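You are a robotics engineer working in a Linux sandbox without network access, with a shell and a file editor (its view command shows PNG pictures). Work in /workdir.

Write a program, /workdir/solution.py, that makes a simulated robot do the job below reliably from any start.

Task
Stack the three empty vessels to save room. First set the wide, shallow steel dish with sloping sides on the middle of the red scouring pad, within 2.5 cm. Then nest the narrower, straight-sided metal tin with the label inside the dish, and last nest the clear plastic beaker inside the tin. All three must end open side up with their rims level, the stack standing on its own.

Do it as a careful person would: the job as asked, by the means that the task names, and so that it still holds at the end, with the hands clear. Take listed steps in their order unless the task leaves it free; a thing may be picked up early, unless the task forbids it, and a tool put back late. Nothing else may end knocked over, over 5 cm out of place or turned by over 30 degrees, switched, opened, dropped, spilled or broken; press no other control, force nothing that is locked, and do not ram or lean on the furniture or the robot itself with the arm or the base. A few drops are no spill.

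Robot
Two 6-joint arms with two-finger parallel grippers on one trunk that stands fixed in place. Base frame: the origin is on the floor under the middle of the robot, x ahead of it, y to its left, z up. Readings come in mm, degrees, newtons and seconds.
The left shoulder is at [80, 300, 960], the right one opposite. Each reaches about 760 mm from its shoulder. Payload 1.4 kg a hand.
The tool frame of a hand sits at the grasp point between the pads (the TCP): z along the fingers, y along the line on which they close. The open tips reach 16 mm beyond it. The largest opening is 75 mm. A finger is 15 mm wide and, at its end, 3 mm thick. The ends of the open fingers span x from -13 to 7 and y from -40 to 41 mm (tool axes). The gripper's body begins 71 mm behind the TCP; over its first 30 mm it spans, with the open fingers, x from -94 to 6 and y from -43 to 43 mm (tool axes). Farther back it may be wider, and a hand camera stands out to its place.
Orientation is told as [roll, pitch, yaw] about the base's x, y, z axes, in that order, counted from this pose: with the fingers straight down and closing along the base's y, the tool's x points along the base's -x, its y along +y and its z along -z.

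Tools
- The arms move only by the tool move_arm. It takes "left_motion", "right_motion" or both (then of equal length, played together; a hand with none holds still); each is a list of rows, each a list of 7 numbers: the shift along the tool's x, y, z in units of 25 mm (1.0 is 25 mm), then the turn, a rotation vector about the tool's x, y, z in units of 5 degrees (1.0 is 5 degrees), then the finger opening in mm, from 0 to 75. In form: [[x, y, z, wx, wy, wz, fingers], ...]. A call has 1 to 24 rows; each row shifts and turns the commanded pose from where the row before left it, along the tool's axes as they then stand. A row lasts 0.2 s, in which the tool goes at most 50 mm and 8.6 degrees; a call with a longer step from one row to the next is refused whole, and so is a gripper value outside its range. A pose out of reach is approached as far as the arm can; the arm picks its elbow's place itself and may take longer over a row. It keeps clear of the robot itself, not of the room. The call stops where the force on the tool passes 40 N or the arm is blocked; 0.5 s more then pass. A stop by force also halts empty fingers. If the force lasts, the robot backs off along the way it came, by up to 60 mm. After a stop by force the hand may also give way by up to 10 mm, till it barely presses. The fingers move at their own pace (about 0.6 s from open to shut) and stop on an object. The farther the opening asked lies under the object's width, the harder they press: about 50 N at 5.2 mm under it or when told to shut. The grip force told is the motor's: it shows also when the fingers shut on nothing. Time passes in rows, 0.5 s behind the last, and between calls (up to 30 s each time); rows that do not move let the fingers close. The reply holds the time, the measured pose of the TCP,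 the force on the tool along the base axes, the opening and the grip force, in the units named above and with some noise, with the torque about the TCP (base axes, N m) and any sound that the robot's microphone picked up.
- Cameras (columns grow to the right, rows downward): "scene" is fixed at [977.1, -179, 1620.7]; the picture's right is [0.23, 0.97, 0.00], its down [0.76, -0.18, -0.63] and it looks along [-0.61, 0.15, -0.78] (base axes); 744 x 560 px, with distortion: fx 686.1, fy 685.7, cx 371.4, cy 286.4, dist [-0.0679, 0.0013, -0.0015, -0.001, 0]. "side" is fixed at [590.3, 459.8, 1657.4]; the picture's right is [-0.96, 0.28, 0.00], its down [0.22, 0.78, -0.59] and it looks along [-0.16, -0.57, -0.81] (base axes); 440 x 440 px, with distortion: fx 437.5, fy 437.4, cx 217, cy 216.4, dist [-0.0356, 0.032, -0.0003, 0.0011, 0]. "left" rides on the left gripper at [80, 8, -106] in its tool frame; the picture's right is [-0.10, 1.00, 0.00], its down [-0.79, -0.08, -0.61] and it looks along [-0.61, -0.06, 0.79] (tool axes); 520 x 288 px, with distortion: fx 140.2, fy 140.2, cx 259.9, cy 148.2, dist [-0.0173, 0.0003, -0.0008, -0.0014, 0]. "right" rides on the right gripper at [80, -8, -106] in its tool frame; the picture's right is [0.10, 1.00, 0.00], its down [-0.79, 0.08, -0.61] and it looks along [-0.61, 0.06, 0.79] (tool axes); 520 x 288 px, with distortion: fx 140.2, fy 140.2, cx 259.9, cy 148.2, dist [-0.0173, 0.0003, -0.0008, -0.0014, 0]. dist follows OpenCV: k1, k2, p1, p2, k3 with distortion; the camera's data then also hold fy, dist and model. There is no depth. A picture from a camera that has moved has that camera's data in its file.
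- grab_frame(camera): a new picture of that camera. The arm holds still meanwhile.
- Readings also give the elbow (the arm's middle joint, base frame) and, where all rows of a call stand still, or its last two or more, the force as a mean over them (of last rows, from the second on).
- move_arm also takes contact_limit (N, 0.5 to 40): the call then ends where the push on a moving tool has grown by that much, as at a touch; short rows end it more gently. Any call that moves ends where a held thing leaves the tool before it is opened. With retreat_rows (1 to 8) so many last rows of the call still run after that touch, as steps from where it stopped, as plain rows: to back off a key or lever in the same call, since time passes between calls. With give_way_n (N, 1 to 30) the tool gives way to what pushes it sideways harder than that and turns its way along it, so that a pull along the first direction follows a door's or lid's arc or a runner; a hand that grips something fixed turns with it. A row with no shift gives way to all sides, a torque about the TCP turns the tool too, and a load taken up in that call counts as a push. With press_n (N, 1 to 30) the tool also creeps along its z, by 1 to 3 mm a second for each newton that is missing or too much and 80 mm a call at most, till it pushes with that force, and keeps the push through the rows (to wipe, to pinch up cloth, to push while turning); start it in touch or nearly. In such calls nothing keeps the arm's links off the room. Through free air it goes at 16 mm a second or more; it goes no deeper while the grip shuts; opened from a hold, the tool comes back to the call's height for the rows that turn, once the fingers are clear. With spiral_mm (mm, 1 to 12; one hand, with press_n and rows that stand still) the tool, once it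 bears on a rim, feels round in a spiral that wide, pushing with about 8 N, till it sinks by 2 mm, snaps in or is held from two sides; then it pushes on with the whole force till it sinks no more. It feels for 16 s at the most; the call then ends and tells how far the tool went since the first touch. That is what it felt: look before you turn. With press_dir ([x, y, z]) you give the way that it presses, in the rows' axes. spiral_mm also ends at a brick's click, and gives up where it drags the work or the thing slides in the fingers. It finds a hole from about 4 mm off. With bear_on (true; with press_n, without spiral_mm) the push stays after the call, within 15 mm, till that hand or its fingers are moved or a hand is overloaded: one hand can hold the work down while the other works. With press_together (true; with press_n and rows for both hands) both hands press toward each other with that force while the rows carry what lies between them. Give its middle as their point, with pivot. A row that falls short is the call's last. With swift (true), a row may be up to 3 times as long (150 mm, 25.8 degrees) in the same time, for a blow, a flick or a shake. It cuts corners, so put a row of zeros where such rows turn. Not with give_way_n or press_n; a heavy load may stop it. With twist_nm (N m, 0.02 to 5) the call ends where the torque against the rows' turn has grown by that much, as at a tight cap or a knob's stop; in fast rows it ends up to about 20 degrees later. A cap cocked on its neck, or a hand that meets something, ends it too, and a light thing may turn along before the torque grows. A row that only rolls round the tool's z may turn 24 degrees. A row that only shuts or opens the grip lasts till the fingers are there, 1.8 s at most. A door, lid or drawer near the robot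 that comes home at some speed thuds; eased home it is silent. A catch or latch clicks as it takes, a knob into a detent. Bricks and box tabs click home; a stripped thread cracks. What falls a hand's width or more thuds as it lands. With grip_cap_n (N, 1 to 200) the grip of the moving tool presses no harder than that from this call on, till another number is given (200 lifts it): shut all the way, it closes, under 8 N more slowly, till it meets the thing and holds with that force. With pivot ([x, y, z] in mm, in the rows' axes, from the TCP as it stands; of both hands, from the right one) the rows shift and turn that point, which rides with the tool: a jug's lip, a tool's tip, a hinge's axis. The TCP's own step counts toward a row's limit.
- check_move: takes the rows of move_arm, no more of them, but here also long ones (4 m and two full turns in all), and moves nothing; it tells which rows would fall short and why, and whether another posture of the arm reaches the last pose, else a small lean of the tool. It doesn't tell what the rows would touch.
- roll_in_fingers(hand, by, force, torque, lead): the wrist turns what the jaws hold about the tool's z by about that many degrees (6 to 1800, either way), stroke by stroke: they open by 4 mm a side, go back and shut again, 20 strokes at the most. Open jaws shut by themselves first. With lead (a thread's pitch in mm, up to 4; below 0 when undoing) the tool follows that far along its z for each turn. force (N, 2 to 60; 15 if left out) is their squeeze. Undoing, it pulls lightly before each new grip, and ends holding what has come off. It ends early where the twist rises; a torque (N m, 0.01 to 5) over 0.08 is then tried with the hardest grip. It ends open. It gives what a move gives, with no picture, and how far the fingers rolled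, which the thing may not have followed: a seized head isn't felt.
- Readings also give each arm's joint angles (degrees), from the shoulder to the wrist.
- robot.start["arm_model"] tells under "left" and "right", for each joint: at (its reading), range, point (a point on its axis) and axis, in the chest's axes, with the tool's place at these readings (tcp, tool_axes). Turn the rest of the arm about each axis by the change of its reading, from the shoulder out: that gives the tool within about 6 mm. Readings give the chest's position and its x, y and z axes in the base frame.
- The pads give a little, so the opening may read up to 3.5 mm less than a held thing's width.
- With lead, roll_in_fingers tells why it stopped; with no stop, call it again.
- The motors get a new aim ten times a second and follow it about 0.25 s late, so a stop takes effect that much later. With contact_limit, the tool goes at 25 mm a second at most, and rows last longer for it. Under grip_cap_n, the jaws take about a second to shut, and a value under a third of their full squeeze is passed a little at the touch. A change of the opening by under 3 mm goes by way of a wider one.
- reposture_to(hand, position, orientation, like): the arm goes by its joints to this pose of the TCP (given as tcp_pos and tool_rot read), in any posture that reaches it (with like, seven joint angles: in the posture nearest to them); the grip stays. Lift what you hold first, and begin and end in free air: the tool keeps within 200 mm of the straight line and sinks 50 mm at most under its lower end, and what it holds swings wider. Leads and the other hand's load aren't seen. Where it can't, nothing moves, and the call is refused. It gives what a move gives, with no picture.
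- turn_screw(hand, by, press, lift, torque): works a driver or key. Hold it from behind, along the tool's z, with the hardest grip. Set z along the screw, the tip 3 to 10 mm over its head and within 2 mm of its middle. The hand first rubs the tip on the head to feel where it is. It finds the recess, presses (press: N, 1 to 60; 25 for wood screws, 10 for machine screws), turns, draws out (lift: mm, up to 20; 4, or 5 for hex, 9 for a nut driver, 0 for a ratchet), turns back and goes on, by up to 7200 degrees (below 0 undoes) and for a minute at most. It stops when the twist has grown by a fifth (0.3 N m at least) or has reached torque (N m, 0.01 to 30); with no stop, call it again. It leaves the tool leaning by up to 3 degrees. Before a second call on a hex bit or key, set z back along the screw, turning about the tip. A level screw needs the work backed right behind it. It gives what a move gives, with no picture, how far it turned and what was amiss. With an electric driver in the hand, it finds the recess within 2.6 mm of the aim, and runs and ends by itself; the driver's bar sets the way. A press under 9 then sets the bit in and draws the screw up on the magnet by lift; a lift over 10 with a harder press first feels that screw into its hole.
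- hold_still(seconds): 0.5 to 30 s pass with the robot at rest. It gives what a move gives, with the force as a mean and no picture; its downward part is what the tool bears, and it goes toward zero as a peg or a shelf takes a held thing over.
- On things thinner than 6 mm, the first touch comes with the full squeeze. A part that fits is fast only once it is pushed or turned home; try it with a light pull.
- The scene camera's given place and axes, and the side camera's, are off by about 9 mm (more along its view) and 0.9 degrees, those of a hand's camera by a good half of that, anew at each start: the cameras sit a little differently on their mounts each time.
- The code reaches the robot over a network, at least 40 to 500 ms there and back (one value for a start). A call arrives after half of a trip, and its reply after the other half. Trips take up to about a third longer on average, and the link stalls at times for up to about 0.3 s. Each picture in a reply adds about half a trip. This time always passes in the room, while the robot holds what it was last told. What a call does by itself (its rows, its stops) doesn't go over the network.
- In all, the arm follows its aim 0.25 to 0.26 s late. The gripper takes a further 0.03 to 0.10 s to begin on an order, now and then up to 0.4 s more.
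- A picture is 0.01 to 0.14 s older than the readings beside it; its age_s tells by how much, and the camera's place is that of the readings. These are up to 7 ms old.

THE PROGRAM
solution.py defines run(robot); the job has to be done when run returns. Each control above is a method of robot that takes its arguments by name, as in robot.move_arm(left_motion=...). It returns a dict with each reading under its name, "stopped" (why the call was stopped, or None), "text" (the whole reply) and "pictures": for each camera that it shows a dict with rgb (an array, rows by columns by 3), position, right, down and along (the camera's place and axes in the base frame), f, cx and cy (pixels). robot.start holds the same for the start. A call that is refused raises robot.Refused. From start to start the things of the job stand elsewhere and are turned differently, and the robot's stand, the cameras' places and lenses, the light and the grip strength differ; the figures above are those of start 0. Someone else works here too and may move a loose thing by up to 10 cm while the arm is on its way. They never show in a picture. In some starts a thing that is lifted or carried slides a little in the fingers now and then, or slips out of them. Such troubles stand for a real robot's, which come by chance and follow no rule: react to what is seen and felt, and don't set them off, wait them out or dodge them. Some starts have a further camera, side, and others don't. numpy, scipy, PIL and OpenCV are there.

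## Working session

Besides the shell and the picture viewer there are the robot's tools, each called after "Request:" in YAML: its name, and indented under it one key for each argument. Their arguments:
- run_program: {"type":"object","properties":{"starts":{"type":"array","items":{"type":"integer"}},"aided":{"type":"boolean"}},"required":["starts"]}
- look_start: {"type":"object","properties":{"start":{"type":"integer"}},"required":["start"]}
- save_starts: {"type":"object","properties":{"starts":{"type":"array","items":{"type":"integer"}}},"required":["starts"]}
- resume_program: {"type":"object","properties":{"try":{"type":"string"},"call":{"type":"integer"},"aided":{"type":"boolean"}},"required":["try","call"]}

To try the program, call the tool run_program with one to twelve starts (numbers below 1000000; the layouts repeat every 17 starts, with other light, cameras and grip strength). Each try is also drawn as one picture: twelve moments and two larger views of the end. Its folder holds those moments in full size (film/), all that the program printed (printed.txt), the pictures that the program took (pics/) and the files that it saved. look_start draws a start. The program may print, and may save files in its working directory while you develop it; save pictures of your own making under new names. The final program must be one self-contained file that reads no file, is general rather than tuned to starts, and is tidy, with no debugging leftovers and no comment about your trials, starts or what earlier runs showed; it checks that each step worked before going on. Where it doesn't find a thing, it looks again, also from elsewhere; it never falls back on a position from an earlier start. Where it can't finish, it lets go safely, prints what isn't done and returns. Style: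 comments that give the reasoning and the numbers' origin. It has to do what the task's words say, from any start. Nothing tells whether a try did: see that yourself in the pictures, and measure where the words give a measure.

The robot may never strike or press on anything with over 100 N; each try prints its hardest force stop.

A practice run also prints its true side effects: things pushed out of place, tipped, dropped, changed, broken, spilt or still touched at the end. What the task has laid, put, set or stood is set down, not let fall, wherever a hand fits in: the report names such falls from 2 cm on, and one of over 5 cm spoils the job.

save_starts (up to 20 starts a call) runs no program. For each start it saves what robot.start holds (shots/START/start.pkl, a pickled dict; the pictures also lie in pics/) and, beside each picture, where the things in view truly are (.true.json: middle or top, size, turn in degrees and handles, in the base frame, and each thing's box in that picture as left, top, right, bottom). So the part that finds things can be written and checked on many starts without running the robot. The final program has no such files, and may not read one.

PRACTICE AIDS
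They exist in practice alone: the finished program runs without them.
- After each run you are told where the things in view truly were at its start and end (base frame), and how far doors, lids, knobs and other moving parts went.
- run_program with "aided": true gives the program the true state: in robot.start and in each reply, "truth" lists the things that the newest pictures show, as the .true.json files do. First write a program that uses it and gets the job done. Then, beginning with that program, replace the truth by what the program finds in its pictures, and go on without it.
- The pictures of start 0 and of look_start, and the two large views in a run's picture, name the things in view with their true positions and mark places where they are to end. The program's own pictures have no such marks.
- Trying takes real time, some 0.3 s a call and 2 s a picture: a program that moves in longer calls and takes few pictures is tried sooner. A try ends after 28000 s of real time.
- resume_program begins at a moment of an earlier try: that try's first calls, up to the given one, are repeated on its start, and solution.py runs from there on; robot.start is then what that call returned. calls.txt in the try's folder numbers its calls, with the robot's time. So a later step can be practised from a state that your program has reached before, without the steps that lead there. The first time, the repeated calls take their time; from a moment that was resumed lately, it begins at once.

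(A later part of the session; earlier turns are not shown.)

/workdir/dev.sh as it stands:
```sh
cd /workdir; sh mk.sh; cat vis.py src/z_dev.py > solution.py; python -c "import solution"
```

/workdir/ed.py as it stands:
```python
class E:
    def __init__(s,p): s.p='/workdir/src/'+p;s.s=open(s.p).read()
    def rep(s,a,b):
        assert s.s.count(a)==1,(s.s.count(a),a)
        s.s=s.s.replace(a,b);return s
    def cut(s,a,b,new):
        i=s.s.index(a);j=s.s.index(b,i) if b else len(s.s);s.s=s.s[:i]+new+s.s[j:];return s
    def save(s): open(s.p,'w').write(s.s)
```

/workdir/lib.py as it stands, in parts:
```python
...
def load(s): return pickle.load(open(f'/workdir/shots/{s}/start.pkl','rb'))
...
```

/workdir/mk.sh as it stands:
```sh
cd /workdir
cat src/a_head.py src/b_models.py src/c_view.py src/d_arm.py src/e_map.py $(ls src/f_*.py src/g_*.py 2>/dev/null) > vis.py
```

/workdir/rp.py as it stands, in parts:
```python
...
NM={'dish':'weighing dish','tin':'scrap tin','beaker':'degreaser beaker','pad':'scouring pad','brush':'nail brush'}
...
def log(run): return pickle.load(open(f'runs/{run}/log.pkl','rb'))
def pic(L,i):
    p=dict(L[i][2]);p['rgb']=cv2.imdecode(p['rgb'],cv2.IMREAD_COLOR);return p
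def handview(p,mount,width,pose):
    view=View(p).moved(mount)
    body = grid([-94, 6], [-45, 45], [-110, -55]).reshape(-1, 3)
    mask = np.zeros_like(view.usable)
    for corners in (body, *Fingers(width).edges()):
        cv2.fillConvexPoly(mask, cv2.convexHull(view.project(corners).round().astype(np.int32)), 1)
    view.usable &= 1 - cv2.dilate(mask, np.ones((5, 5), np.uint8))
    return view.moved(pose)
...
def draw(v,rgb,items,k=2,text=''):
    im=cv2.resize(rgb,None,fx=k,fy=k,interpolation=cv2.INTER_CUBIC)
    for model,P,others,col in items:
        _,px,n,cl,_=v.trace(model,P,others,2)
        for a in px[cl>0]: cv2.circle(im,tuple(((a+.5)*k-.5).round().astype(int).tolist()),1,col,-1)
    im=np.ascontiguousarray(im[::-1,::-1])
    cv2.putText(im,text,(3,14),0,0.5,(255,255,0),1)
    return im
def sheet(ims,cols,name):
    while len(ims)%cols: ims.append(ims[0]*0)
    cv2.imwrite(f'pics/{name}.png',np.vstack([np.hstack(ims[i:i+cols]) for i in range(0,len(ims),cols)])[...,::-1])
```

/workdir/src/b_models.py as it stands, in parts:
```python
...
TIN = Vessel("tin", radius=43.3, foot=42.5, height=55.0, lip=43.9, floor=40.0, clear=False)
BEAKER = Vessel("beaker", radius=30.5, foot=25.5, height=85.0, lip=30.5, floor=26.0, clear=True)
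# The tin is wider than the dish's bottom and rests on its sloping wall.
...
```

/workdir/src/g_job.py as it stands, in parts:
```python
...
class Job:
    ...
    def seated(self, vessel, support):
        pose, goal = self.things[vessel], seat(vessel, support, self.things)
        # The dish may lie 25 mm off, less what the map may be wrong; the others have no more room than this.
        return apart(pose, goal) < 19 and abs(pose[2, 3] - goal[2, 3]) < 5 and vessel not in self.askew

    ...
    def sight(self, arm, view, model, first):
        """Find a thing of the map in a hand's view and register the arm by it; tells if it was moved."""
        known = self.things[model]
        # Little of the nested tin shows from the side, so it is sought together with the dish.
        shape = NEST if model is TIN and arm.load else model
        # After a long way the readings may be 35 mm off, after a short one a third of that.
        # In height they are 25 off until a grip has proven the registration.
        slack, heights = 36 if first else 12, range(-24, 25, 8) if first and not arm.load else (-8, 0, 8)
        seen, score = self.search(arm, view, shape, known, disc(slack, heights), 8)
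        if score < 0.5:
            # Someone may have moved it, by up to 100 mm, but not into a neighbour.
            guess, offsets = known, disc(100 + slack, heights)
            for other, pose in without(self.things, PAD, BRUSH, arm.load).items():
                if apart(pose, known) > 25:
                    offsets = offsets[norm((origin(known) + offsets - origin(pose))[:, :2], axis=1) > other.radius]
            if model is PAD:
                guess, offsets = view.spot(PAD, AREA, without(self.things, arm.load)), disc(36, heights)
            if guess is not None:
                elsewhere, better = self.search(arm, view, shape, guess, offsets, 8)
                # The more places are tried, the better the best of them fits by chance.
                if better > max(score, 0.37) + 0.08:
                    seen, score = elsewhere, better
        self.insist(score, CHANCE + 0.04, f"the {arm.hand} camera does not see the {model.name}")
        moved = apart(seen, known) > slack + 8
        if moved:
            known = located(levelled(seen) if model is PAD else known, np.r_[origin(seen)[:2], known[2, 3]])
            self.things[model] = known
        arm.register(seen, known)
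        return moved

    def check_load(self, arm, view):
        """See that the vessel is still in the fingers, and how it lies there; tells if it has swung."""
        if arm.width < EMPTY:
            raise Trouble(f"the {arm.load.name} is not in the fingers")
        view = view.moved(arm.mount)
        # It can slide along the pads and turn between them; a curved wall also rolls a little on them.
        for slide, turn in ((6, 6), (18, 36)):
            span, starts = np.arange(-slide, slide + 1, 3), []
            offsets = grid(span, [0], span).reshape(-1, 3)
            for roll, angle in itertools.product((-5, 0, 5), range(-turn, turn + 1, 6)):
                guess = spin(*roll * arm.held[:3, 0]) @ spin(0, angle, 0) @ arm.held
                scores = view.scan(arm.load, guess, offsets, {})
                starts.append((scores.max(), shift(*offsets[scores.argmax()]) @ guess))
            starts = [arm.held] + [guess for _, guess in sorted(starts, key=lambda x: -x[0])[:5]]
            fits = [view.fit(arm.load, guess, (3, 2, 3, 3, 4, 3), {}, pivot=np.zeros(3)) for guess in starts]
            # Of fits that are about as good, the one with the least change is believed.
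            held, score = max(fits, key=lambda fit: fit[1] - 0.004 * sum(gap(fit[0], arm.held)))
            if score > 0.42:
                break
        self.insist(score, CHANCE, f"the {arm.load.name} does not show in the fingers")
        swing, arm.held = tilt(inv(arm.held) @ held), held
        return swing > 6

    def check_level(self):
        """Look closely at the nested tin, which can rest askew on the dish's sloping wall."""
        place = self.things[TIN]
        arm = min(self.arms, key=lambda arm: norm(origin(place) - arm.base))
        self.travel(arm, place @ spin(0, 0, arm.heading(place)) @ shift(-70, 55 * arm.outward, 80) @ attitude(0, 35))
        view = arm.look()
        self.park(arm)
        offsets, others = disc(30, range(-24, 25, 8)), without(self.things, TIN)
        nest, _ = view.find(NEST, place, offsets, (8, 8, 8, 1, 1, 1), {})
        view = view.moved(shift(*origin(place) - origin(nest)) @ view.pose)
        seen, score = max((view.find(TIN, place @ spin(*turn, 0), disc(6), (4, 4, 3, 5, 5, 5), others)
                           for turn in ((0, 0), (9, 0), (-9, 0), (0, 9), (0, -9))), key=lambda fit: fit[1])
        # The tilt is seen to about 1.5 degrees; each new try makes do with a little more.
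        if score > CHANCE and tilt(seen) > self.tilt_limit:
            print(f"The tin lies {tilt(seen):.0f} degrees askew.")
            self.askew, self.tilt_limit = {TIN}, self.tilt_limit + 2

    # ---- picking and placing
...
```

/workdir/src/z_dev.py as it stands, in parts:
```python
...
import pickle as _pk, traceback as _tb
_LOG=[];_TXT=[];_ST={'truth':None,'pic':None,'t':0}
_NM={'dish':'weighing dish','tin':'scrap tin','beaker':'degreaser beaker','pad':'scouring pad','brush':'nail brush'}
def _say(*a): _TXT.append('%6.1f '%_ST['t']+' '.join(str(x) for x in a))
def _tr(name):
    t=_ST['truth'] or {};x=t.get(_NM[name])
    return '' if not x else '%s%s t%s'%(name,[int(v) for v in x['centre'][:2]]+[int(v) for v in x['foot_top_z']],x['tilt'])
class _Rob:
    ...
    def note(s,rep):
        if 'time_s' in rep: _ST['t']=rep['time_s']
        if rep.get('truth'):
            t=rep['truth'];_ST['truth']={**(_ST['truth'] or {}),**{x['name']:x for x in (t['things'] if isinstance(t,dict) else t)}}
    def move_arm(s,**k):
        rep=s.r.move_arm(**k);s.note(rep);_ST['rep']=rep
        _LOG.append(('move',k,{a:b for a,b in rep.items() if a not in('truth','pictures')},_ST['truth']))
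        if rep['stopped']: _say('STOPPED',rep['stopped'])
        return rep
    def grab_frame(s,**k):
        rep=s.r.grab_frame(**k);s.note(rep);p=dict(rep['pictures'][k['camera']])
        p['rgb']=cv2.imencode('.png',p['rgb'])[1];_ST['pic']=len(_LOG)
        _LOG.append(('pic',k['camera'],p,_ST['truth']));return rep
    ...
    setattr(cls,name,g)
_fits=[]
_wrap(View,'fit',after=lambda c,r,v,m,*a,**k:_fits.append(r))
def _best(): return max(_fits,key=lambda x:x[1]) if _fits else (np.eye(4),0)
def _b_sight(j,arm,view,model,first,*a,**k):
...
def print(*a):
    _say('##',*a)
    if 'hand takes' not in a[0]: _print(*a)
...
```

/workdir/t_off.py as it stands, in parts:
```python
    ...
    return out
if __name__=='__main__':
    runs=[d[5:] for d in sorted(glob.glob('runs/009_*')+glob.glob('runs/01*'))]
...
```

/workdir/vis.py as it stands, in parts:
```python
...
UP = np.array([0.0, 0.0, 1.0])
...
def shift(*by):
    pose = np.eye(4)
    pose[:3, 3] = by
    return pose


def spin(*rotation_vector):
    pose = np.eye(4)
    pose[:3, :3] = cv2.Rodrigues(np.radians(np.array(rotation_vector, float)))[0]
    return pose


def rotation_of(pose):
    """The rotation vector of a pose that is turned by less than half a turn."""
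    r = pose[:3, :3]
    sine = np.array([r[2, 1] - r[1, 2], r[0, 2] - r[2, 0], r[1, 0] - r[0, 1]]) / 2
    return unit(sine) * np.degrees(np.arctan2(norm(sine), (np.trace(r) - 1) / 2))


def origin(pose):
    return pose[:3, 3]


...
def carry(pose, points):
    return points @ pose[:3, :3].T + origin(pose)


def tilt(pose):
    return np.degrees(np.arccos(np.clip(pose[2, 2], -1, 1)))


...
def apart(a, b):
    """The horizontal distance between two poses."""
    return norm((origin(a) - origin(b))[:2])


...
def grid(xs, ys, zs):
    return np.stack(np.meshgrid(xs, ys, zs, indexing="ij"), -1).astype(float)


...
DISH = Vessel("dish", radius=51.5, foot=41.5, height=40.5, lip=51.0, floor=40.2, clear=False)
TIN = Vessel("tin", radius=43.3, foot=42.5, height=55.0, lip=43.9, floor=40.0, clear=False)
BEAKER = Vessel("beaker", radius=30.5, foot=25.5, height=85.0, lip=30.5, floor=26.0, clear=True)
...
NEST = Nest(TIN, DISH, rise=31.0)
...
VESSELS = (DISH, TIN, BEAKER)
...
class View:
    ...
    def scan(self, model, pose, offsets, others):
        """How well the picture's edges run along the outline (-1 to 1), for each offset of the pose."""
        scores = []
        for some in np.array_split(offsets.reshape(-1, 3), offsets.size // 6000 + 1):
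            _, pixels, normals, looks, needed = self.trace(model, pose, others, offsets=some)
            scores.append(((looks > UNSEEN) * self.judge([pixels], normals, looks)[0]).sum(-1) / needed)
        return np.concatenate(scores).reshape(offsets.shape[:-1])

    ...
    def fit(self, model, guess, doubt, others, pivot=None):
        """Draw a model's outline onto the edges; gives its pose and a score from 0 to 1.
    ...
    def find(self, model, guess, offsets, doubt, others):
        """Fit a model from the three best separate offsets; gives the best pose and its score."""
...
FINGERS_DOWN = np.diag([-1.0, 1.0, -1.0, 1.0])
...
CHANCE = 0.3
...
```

```bash
cd /workdir && awk '/takes the beaker to the tin/{n++} n==1' runs/014_start50/dev.txt | sed -n 5,34p | cut -c1-235 | sed 's/corr.*| load rel/rel/'; echo; awk '/takes the beaker to the tin/{n++} n==1' runs/014_start55/dev.txt | sed -n 8,30p | cut -c1-235 | sed 's/corr.*| load rel/rel/'
```

```text
 243.1  load 0.67 w 59.3 d [ 2.6 -0.6 -5.2] [-0.8  0.4  0.5] beaker[568, 386, 828, 913] t0
 246.6   went left [-1.9  0.4  0.6] 0.4
 246.6  load 0.52 w 59.3 d [-2.5 -1.2  1.3] [-0.2  4.3  0. ] beaker[492, 351, 905, 992] t2
 246.6  sight tin 0.44 n6  rel [-74.5  95.1 110.4] tilt [2.  0.8] | beaker[492, 351, 905, 992] t2 tin[565, 253, 825, 881] t1
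 252.6   went left [ 0.8 -0.1 -0.4] 0.5
 254.5   settle n1 [ 0.3 -0.3 -1.3] 0.3 st414
 254.5  load 0.44 w 59.3 d [ 0.3 -0.4  1.4] [-0.6 -0.4  0.5] beaker[568, 258, 889, 978] t2
 254.5  sight tin 0.41 n3  rel [-0.5  5.2 94.7] tilt [-0.5 -1.2] | beaker[568, 258, 889, 978] t2 tin[565, 253, 825, 881] t1
 257.2   settle n1 [ 0.7 -0.3 -0.5] 0.4 st418
 257.2  load 0.48 w 59.3 d [-0.4 -0.7  2.1] [-0.6  0.8  0.5] beaker[568, 252, 891, 978] t2
 257.2  sight tin 0.40 n3  rel [ 3.7 -1.8 94.4] tilt [ 0.9 -1.6] | beaker[568, 252, 891, 978] t2 tin[565, 253, 825, 881] t1
 259.7   settle n1 [ 0.3 -0.1 -0. ] 0.1 st412
 259.7  load 0.50 w 59.3 d [-1.3  0.9  1.4] [ 0.4  1.9 -0.4] beaker[565, 250, 892, 981] t4
 259.7  sight tin 0.38 n3  rel [ 4.  -2.5 95.7] tilt [2.1 0.7] | beaker[565, 250, 892, 981] t4 tin[565, 253, 825, 881] t1
 262.3   settle n1 [-0.6 -1.3 -0.1] 0.4 st402
 262.3  load 0.49 w 59.3 d [ 3.1 -0.4  6.4] [-0.7 -4.6  0.6] beaker[561, 252, 891, 983] t5
 262.3  sight tin 0.39 n3  rel [ 2.6 -2.7 91.3] tilt [-0.8 -0.1] | beaker[561, 252, 891, 983] t5 tin[565, 253, 825, 881] t1
 265.3    down [-0.6  0.3 41.9] want 15.0 got 15.3 beaker[558, 254, 878, 968] t4
 267.4    down [-0.2 -0.9 26.9] want 15.0 got 15.0 beaker[558, 255, 863, 953] t4
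 269.4    down [ 0.1  0.2 10.9] want 15.0 got 16.0 beaker[558, 255, 847, 937] t4
 271.0    down [-0.3  0.2  8.7] want 3.0 got 2.2 beaker[557, 255, 845, 935] t4
 272.5    down [-0.1  0.3  5.5] want 3.0 got 3.2 beaker[558, 255, 842, 931] t4
 274.0    down [0.2 0.3 2.5] want 3.0 got 3.0 beaker[558, 255, 839, 928] t4
 275.4    down [ 0.2 -0.2 -1.3] want 3.0 got 3.8 beaker[558, 255, 835, 925] t4
 276.9    down [ 0.2  0.2 -4. ] want 3.0 got 2.7 beaker[558, 255, 832, 922] t4
 278.4    down [-0.1  0.2 -5.9] want 3.0 got 1.9 beaker[558, 255, 830, 920] t4
 279.9    down [ 0.4 -0.1 -8.4] want 3.0 got 2.5 beaker[558, 255, 828, 918] t4
 281.3    down [ 1.2  0.3 -8.9] want 3.0 got 0.5 beaker[559, 255, 827, 917] t4
 282.8    down [  1.9  -0.1 -10.5] want 3.0 got 1.6 beaker[560, 255, 826, 917] t5
 286.4   fingers 72 -> 72.2 moved [0.  0.1 0.1] dish[566, 253, 809, 850] t0 tin[565, 254, 820, 885] t5 beaker[562, 255, 826, 917] t5

 173.2  sight tin 0.58 n3  rel [-109.9   51.8  112.5] tilt [-0.4 -0.1] | beaker[473, -25, 909, 997] t1 tin[587, -71, 824, 882] t2
 177.1   went right [-0.6 -0.7 -1.2] 0.2
 178.9   settle n1 [-0.6  0.9 -1.2] 0.2 st425
 178.9  load 0.66 w 60.0 d [-1.4 -0.4  4.5] [-0.1  4.6  0.3] beaker[584, -79, 893, 979] t1
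 178.9  sight tin 0.57 n3  rel [-2.7 -6.2 95.2] tilt [1.2 0.6] | beaker[584, -79, 893, 979] t1 tin[587, -71, 824, 882] t2
 183.0   settle n2 [ 0.8  0.1 -0.8] 0.2 st424
 183.0  load 0.65 w 60.0 d [ 0.2  0.2 -0.3] [-0.2 -0.3  0.2] beaker[589, -74, 892, 980] t2
 183.0  sight tin 0.60 n3  rel [-0.9 -3.2 96.3] tilt [-0.4 -0.4] | beaker[589, -74, 892, 980] t2 tin[587, -71, 824, 882] t2
 185.8    down [ 0.3 -1.3 47.1] want 15.0 got 15.1 beaker[590, -73, 876, 964] t2
 187.9    down [ 0.2  0.2 33.2] want 15.0 got 13.9 beaker[590, -72, 862, 950] t2
 190.0    down [-0.1 -0.9 18.7] want 15.0 got 14.5 beaker[589, -72, 848, 935] t2
 192.0    down [-0.1  0.5  5.2] want 12.7 got 13.5 beaker[589, -71, 834, 922] t2
 193.5    down [-0.6  0.5  1.8] want 3.0 got 3.4 beaker[589, -72, 831, 918] t2
 194.9    down [0.6 0.4 0.3] want 3.0 got 1.5 beaker[590, -71, 829, 917] t2
 196.4    down [ 1.6  1.1 -0.1] want 3.0 got 0.4 beaker[591, -71, 829, 917] t2
 197.8    down [ 2.   0.5 -0.5] want 3.0 got 0.4 beaker[592, -70, 828, 917] t3
 201.3   fingers 72 -> 72.0 moved [-1.  -0.3 -1. ] dish[587, -70, 809, 850] t0 tin[587, -71, 824, 882] t2 beaker[597, -70, 828, 915] t2
 208.3   went right [0.1 1.1 2.4] 0.7
 208.3 survey pad[583, -76, 808] t0.0 dish[586, -72, 848] t0.0 tin[587, -74, 880] t0.0 beaker[598, -72, 914] t0.0 brush[624, 180, 834] t0.0
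 208.3   true pad[585, -74, 800, 809] t0 dish[587, -70, 809, 850] t0 tin[587, -71, 824, 882] t2 beaker[597, -70, 828, 915] t2 brush[625, 183, 800, 834] t0
 217.5   went right [-0.6 -0.5 -3.6] 0.5
 221.8   went right [0.5 1.7 1.7] 0.6
 221.8 level 0.43 tilt 2.3 nest 0.52 [-2. -1.  2.] tin[587, -71, 824, 882] t2 beaker[597, -70, 828, 915] t2
```

```bash
cd /workdir && cat t_tl.py | head -30; python - <<'EOF'
from rp import *
L=log('014_start50')
e=[e for e in L if e[0]=='load' and e[3]=='beaker'][3]
print(e[-1]['degreaser beaker'])
EOF
```

```text
from t_rel import *
ims=[]
for d in sorted(glob.glob('runs/%s_*'%sys.argv[1])):
    L=log(d[5:]);i=[k for k,e in enumerate(L) if e[0]=='level'][0]
    e=[e for e in L[:i] if e[0]=='sight' and e[10]=='tin'][-1]
    _,pi,hand,name,first,vp,ap,mount,width,things,load,held,T=e
    f=unit(ap[:3,2]*[1,1,0]);s=np.cross(UP,f);side=np.sign((origin(ap)-origin(ap@held))@s)
    def dirs(P): return np.degrees([P[:3,2]@f,P[:3,2]@s*side])
    p=pic(L,pi);v=handview(p,mount,width,vp);l=ap@held
    free,sc=v.fit(TIN,l,(3,3,3,6,6,6),{})
    ims.append(draw(v,p['rgb'],[(TIN,l,{},(0,160,255))],3,'')[230:650,400:1160].copy())
    _,pi,things,T2=L[i];h2=L[pi][1];p=pic(L,pi);reading,gm=reading_of(L,h2,p)
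    m2=([e[7] for e in L if e[0]=='sight' and e[2]==h2]+[gm])[0];w=[e[2][h2+'_gripper_width'] for e in L[:pi] if e[0]=='move'][-1]
    v=handview(p,m2,w,reading@m2);v=v.moved(v.plumb());n,_=v.find(NEST,things['tin'],disc(42,range(-32,33,8)),(8,8,8,1,1,1),{})
    P,s2=v.find(TIN,n,disc(6),(4,4,3,5,5,5),{DISH:shift(0,0,-31)@n})
    D,s3=v.find(DISH,shift(0,0,-31)@n,disc(6),(4,4,3,5,5,5),{TIN:P})
    print(d[5:],'pitch %.0f'%tilt(ap@FINGERS_DOWN),'held',dirs(l),'free',dirs(free),'%.2f'%sc,'| after',dirs(P),'%.2f'%s2,'dish',dirs(D),'true %.1f'%((np.diff(T2['scrap tin']['foot_top_z'])[0]-55)/1.52))
sheet(ims[:4],2,'b1')
{'name': 'degreaser beaker', 'centre': [568.0, 252.0, 935.0], 'size': [62.0, 60.0, 85.0], 'yaw': -45.0, 'tilt': 2, 'foot_top_z': [891.0, 978.0]}
```

```bash
cd /workdir && cat > t_bk.py <<'EOF'
from rp import *
import sys
V=sys.argv[1];K={'beaker':(85,.98),'tin':(55,1.5),'dish':(40.5,1.62)}[V]
A=[]
for d in sorted(glob.glob('runs/01[234]_*')):
    L=log(d[5:]);h0=None;out=[];prev=None
    for i,e in enumerate(L):
        if e[0]=='sight' and e[3]==V and not e[10]: h0=None
        if e[0]=='load' and e[3]==V:
            _,pi,hand,name,held,ap,mount,width,T=e
            if h0 is None: h0=held;continue
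        if e[0]=='sight' and e[10]==V:
            ap,held,T=e[6],e[11],e[12]
            t=(np.diff(T[NM[V]]['foot_top_z'])[0]-K[0])/K[1]
            out.append('%.1f/%.1f/%.1f'%(t,tilt(ap@h0),tilt(ap@held)));A.append((t,tilt(ap@h0),tilt(ap@held)))
    if len(sys.argv)>2: print(d[5:],' '.join(out))
A=np.array(A);print('true mean',A[:,0].mean(),'rms grip',np.sqrt(((A[:,0]-A[:,1])**2).mean()),'rms vis',np.sqrt(((A[:,0]-A[:,2])**2).mean()))
EOF
python t_bk.py beaker 1; python t_bk.py tin;  python t_bk.py dish
```

```text
012_start35 2.0/2.1/0.7 2.0/1.5/1.2
012_start36 2.0/1.0/0.9 3.1/1.4/0.9 3.1/1.5/0.9
012_start37 0.0/0.4/0.8 1.0/0.2/1.9
012_start39 3.1/2.0/0.7 1.0/1.1/1.8
012_start58 1.0/0.8/0.5 2.0/1.1/0.4
013_start35 1.0/0.9/1.0 2.0/1.8/0.3 2.0/1.6/0.5 2.0/1.1/2.1
013_start40 1.0/1.3/1.5 3.1/2.6/0.6
013_start42 4.1/3.2/4.7 9.2/7.3/1.1 10.2/7.5/0.5
013_start43 3.1/1.7/1.4 2.0/2.3/0.8 4.1/2.6/1.0
013_start45 1.0/0.9/1.3 2.0/2.2/0.8 4.1/3.3/0.6
013_start46 2.0/2.3/0.9 3.1/2.0/1.2 4.1/3.1/0.6
013_start47 3.1/2.3/1.2 4.1/2.7/1.5 5.1/4.3/0.3
013_start48 0.0/0.4/0.4 1.0/1.0/0.4 1.0/0.8/0.9
014_start49 4.1/3.1/0.5 4.1/3.6/0.6 5.1/4.1/0.8
014_start50 2.0/1.8/2.2 4.1/2.1/1.3 2.0/1.7/1.9 4.1/3.6/2.2 7.1/4.6/0.8 1.0/0.8/0.6 3.1/2.3/2.6
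014_start51 3.1/1.5/0.2 1.0/1.4/3.9 4.1/4.5/0.3
014_start52 2.0/3.0/0.2 2.0/3.2/0.9 3.1/3.2/0.4 3.1/2.8/0.8
014_start53 1.0/1.0/2.6 5.1/2.6/1.3
014_start54 1.0/0.5/0.8 1.0/0.4/1.6 3.1/2.3/1.4
014_start55 3.1/1.6/0.4 1.0/0.8/1.4 3.1/2.4/0.6
014_start56 4.1/3.6/1.7 2.0/1.7/0.7 3.1/2.0/0.9
014_start57 1.0/1.0/0.6 1.0/0.5/1.5
014_start59 7.1/5.8/0.7 7.1/5.1/0.7
014_start60 4.1/2.4/0.8 4.1/2.8/1.2 5.1/2.9/1.5
014_start61 4.1/2.6/1.6 7.1/4.3/1.0
true mean 3.0328798185941044 rms grip 1.1136218434486633 rms vis 2.9422568613023827
true mean 2.397003745318352 rms grip 3.4744291548598274 rms vis 1.5298250642775981
true mean 1.6666666666666665 rms grip 1.4091763901683438 rms vis 1.2891930403112897
```

```bash
cd /workdir && export OMP_NUM_THREADS=1 && cat > t_bk2.py <<'EOF'
from rp import *
import sys,dataclasses
from multiprocessing import Pool
E=[]
for d in sorted(glob.glob('runs/01[34]_*')):
    L=log(d[5:]);h0=None
    for i,e in enumerate(L):
        if e[0]=='sight' and e[3]=='beaker' and not e[10]: h0=None
        if e[0]=='load' and e[3]=='beaker':
            _,pi,hand,name,held,ap,mount,width,T=e
            if h0 is None: h0=held
            E.append((d[5:],pic(L,pi),mount,width,h0,ap))
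def one(e):
    run,p,mount,width,h0,ap=e;v=handview(p,mount,width,mount);out=[]
    for foot,rad in VAR:
        m=dataclasses.replace(BEAKER,foot=foot,radius=rad,lip=rad)
        span=np.arange(-6,7,3);P,s=v.find(m,h0,grid(span,[0],span).reshape(-1,3),(3,2,3,.3,.3,.3),{})
        Q,s2=v.fit(m,P,(3,2,3,3,4,3),{},pivot=np.zeros(3));Q,s2=v.fit(m,Q,(3,2,3,3,4,3),{},pivot=np.zeros(3))
        out.append([s,*origin(inv(h0)@P),s2,rotation_of(Q@inv(h0))[1],tilt(ap@FINGERS_DOWN)])
    return out
VAR=[(24.5,30.5),(25.5,30.5),(26.5,30.5),(27.5,30.5),(25.5,29.8),(25.5,31.2)]
if __name__=='__main__':
  R=np.array(Pool(2).map(one,E));np.set_printoptions(precision=2,suppress=True,linewidth=150)
  print(len(E))
  for k,vv in enumerate(VAR): print(vv,R[:,k,:6].mean(0),R[:,k,:6].std(0),np.sort(R[:,k,0])[:4])
  for lo,hi in ((30,44),(44,54),(54,80)):
    m=(R[:,1,6]>lo)&(R[:,1,6]<=hi);print(lo,hi,m.sum(),R[m,1].mean(0),R[m,1].std(0))
  ims=[]
  for k in np.argsort(-R[:,1,5])[[0,6,12,18]]:
    run,p,mount,width,h0,ap=E[k];v=handview(p,mount,width,mount)
    ims.append(draw(v,p['rgb'],[(BEAKER,h0@shift(*R[k,1,1:4]),{},(0,255,0))],3,'')[330:864,500:1060].copy())
  sheet(ims,4,'b1')
EOF
time python t_bk2.py
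```

```text
83
(24.5, 30.5) [ 0.54 -4.11 -0.09  0.6   0.59  2.28] [0.09 2.85 0.6  2.1  0.1  1.4 ] [0.37 0.38 0.39 0.39]
(25.5, 30.5) [ 0.57 -3.02 -0.07  0.55  0.6   1.46] [0.1  2.83 0.53 2.07 0.11 1.17] [0.36 0.39 0.4  0.4 ]
(26.5, 30.5) [ 0.56 -1.59 -0.22  0.13  0.57  0.42] [0.1  2.82 0.6  2.18 0.09 1.02] [0.37 0.38 0.4  0.4 ]
(27.5, 30.5) [ 0.52  0.44 -0.34 -0.28  0.54 -0.4 ] [0.08 2.86 0.64 2.44 0.09 0.95] [0.3  0.34 0.36 0.37]
(25.5, 29.8) [ 0.58 -3.28 -0.05  0.72  0.61  1.38] [0.11 2.73 0.5  2.03 0.11 1.12] [0.36 0.4  0.4  0.4 ]
(25.5, 31.2) [ 0.55 -2.83 -0.09  0.42  0.59  1.55] [0.1  2.9  0.54 2.11 0.1  1.21] [0.37 0.39 0.39 0.39]
30 44 20 [ 0.49 -4.09 -0.16  1.34  0.52  1.18 40.76] [0.09 2.51 0.76 1.87 0.08 1.6  1.43]
44 54 28 [ 0.57 -4.73  0.07  0.76  0.6   1.43 49.64] [0.11 2.75 0.33 2.63 0.11 1.01 2.75]
54 80 35 [ 0.61 -1.05 -0.13 -0.08  0.64  1.65 63.46] [0.08 1.57 0.48 1.36 0.09 0.93 7.4 ]
real	0m27.045s
user	0m50.460s
sys	0m0.416s
```

View /workdir/pics/b1.png

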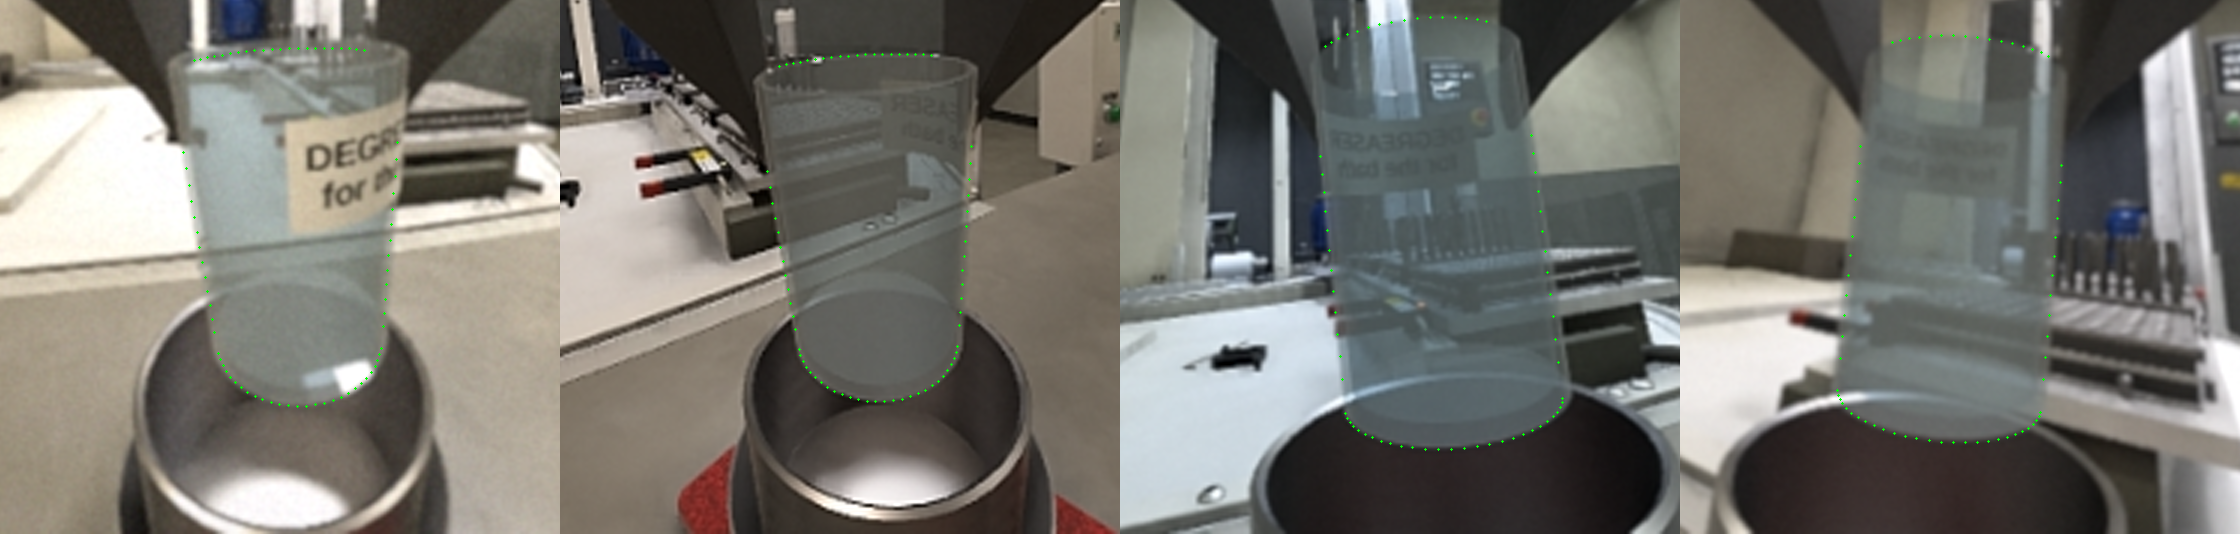

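```bash
cd /workdir && export OMP_NUM_THREADS=1 && cat > e1.py <<'EOF'
from ed import E
E('b_models.py').rep('foot=25.5, height=85.0, lip=30.5, floor=26.0','foot=26.7, height=85.0, lip=30.5, floor=25.5').save()
e=E('g_job.py')
e.cut("        # It can slide along the pads and turn between them;","            # Of fits that are about as good","""        # A vessel can slide along the pads and turn between them. A pinched wall also settles on them by
        # some degrees; the beaker, taken whole, keeps its tilt more exactly than a picture tells it.
        for slide, turn, roll in ((6, 0, 0) if arm.load is BEAKER else (6, 6, 5), (18, 36, 5)):
            span, starts = np.arange(-slide, slide + 1, 3), []
            offsets = grid(span, [0], span).reshape(-1, 3)
            for rolled, turned in itertools.product({-roll, 0, roll}, range(-turn, turn + 1, 6)):
                guess = spin(*rolled * arm.held[:3, 0]) @ spin(0, turned, 0) @ arm.held
                scores = view.scan(arm.load, guess, offsets, {})
                starts.append((scores.max(), shift(*offsets[scores.argmax()]) @ guess))
            starts = [arm.held] + [guess for _, guess in sorted(starts, key=lambda x: -x[0])[:5]]
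            doubt = (3, 2, 3, 3, 4, 3) if turn else (3, 2, 3, 0.3, 0.3, 0.3)
            fits = [view.fit(arm.load, guess, doubt, {}, pivot=np.zeros(3)) for guess in starts]
""")
e.save()
EOF
python e1.py && sh dev.sh && cat > t_bk3.py <<'EOF'
from t_bk2 import *
import types
def one(e):
    run,p,mount,width,h0,ap=e;v=handview(p,mount,width,mount);out=[]
    for k in range(5):
        start=[h0,h0@shift(0,0,8),spin(0,10,0)@h0,spin(0,-10,0)@h0,spin(0,20,0)@h0@shift(0,0,10)][k]
        arm=types.SimpleNamespace(width=width,mount=mount,load=BEAKER,held=start);sc=[]
        j=types.SimpleNamespace(insist=lambda s,*a:sc.append(s));Job.check_load(j,arm,v)
        out.append([sc[0],rotation_of(arm.held@inv(h0))[1],*(carry(inv(h0)@arm.held,-85*UP)+85*UP)])
    return out
R=np.array(Pool(2).map(one,E));np.set_printoptions(precision=2,suppress=True,linewidth=150)
for k in range(5): print(R[:,k].mean(0),R[:,k].std(0),np.sort(R[:,k,0])[:4],np.sort(np.abs(R[:,k,1]))[-8:],np.sort(np.abs(R[:,k,2]))[-4:])
EOF
time python t_bk3.py; sed -n 1,40p t_rel.py
```

```text
[ 0.56  0.03 -1.   -0.24 -0.34] [0.09 1.06 3.1  0.67 3.07] [0.39 0.4  0.4  0.4 ] [0.8  0.88 1.32 1.8  1.92 2.79 5.91 6.37] [ 6.38  7.22  7.27 13.66]
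[ 0.54  0.24 -0.3  -0.29  0.44] [0.08 1.47 3.2  0.82 2.59] [0.4  0.4  0.41 0.42] [1.07 1.83 3.97 4.44 5.   5.42 6.1  7.06] [6.66 7.27 7.33 7.41]
[ 0.51  5.97 -3.1  -0.31 -1.34] [0.08 4.17 3.89 1.1  2.85] [0.39 0.4  0.4  0.4 ] [ 9.99  9.99 10.   10.   10.01 10.01 10.02 10.45] [ 8.98  9.15  9.32 10.87]
[ 0.51 -3.93  2.12 -0.25 -0.59] [0.08 5.22 4.5  0.92 3.15] [0.34 0.38 0.39 0.4 ] [ 9.99  9.99  9.99  9.99  9.99 10.   10.04 10.98] [ 9.56 12.49 12.96 15.54]
[ 0.57  2.41 -1.51 -0.31 -0.77] [0.09 3.3  3.15 0.98 2.66] [0.36 0.38 0.39 0.39] [ 7.94  8.38  8.41  8.54  8.77  9.06 10.34 13.91] [8.18 8.21 8.25 8.86]
# relative position load-support by sight (with plumb) against the truth
from t_vp import *
import dataclasses,vis
def rim(T,name):
    x=T[NM[name]];m=M[name];t=np.radians(x['tilt'])
    return np.array([*x['centre'][:2],x['foot_top_z'][1]-(0 if name=='pad' else m.radius*np.sin(t))]),x['tilt']
def events(run):
    L=log(run);n={}
    for e in L:
        if e[0]!='sight': continue
        _,pi,hand,name,first,vp,ap,mount,width,things,load,held,T=e
        n[name,load]=n.get((name,load),0)+1
        if n[name,load]>4: continue
        p=pic(L,pi);reading,gm=reading_of(L,hand,p)
        v=handview(p,mount,width,located(reading,origin(ap))@mount);P=v.plumb()
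        ap=located(P@inv(mount),origin(ap));v=v.moved(ap@mount)
        yield run,pi,name,load,first,v,ap,held,things,T,p['rgb']
def one(a):
    run,names,variants=a;out=[]
    for run,pi,name,load,first,v,ap,held,things,T,rgb in events(run):
        if name not in names or not load: continue
        (a,ta),(b,tb)=rim(T,load),rim(T,name)
        if ta>4 or tb>4: continue
        others={M[k]:x for k,x in things.items() if k not in(name,load)};l=others[M[load]]=ap@held
        r=[]
        for var in variants:
            model=dataclasses.replace(M[name],**var.get('m',{}));d=var['d']
            o=dict(others)
            if var.get('comp'): model=var['comp']();o.pop(DISH)
            P,sc=v.find(model,things[name],disc(36,range(-24,25,8)),(10,10,10,d,d,d if name!='pad' else 2),o)
            err=(origin(l)-origin(P))-(a-b);f=unit(v.pose[:3,2]*[1,1,0])
            r.append((err@f,err@np.cross(UP,f),err[2],sc,tilt(P)))
        out.append((run,pi,name,norm((a-b)[:2])>40,r))
    return out
def report(names,variants,runs=None,lim=12):
    runs=runs or [d[5:] for d in sorted(glob.glob('runs/009_*')+glob.glob('runs/01*'))]
    R=sum(Pool(2).map(one,[(r,names,variants) for r in runs]),[])
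    for name in names:
        for far in(True,False):
            rows=[x for x in R if x[2]==name and x[3]==far]
real	0m49.404s
user	1m28.802s
sys	0m0.394s
```

```bash
cd /workdir && export OMP_NUM_THREADS=1 && cat > e1.py <<'EOF'
from ed import E
e=E('g_job.py')
e.rep("""        # Little of the nested tin shows from the side, so it is sought together with the dish.
        shape = NEST if model is TIN and arm.load else model
""","""        # Little of the nested tin shows from the side, so it is sought together with the dish.
        shape = NEST if model is TIN and apart(known, self.things[DISH]) < 25 else model
""")
e.rep("""        # The tilt is seen to about 1.5 degrees; each new try makes do with a little more.
        if score > CHANCE and tilt(seen) > self.tilt_limit:
""","""        # The tilt is seen to about 1.5 degrees, and to twice that with the beaker in the way.
        if score > CHANCE and tilt(seen) > self.tilt_limit + 2 * self.seated(BEAKER, TIN):
""")
e.rep("""            self.askew, self.tilt_limit = {TIN}, self.tilt_limit + 2
""","""            self.askew, self.tilt_limit = {TIN}, self.tilt_limit + 1  # the next try makes do with a little more
""")
e.save()
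e=E('z_dev.py')
e.rep("""    def move_arm(s,**k):
        rep=s.r.move_arm(**k);s.note(rep);_ST['rep']=rep
""","""    def fault(s,k):
        if not _FAULT or _ST.get('done'): return None
        j=_ST['job'];arm=j.busy
        if not(arm and arm.load): return None
        if 'plan' not in _ST:
            g=np.random.default_rng(int(abs(s.start['pictures']['scene']['position'][1])*10));_ST['plan']=[_FAULT[g.integers(len(_FAULT))],int(g.integers(12,62))];_say('FAULT planned',_ST['plan'])
        if arm.load.name!=_ST['plan'][0]: return None
        (key,rows),=k.items();n=_ST['plan'][1];_ST['plan'][1]-=len(rows)
        if n>=len(rows): return None
        _ST['done']=1;z=[0]*6;o=min(arm.width+10,75)
        rep=s.r.move_arm(**{key:rows[:n]+[rows[n][:6]+[o]]+[z+[o]]*4});s.note(rep);_say('FAULT before',_tr(arm.load.name),'->')
        rep=dict(s.r.move_arm(**{key:[z+[o]]*10}));s.r.grab_frame(camera='scene');s.note(rep)
        rep=dict(s.r.move_arm(**{key:[z+[0]]*2}));s.note(rep);rep['stopped']='stopped: FAULT';_say('FAULT after',' '.join(_tr(m.name) for m in VESSELS));return rep
    def move_arm(s,**k):
        rep=s.fault(k) or s.r.move_arm(**k);s.note(rep);_ST['rep']=rep
""")
e.rep("_LOG=[];","_FAULT=['dish','tin','tin','beaker','beaker']\n_LOG=[];")
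e.rep("_fits=[]\n","_fits=[]\n_wrap(Job,'work',lambda j:_ST.update(job=j))\n")
e.save()
EOF
python e1.py && sh dev.sh && cat t_sv.py | head -30
```

```text
# replay of logged surveys with the fixed cameras; prints evidence of the true and the best false guess
from rp import *
import vis,sys,os
runs=sys.argv[2:];mode=sys.argv[1]
rec=[]
_c=vis.confirm
def conf(views,vessel,guess,others):
    r=_c(views,vessel,guess,others);rec.append((vessel,r[0],r[1]));return r
vis.confirm=conf
for run in runs:
    L=log(run);last=None
    for i,e in enumerate(L):
        if e[0]!='survey': continue
        T=e[3];key=[(np.array(T[NM[k]]['centre'])//6).tolist() for k in ('dish','tin','beaker')]
        if key==last: continue
        last=key;views={}
        for k in (i-2,i-1):
            if L[k][0]=='pic' and L[k][1] in (('side','scene') if mode=='both' else ('scene',)): views[L[k][1]]=View(pic(L,k))
        j=Job.__new__(Job);j.camera_shifts={};j.footholds=[]
        old=e[2];bias=origin(old['pad'])-origin(tpose(T,'pad'))
        j.things={M[k]:shift(*bias)@tpose(T,k) for k in e[1]};rec.clear();j.chart(views)
        bias=origin(j.things[PAD])-origin(tpose(T,'pad'));line=run[4:].ljust(9)
        for v in VESSELS:
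            t=shift(*bias)@tpose(T,v.name)
            good=max([x[2] for x in rec if x[0] is v and apart(x[1],t)<15]+[0]);bad=max([x[2] for x in rec if x[0] is v and apart(x[1],t)>20]+[0])
            line+='| %s %.2f/%.2f '%('N' if T[NM[v.name]]['foot_top_z'][0]>804 else ' ',good,bad)+('e%3.0f t%4.1f(%d)'%(apart(j.things[v],t),tilt(j.things[v]),T[NM[v.name]]['tilt']) if v in j.things else 'MISSING     ')
        print(line,'B' if BRUSH in j.things else '-',flush=True)
```

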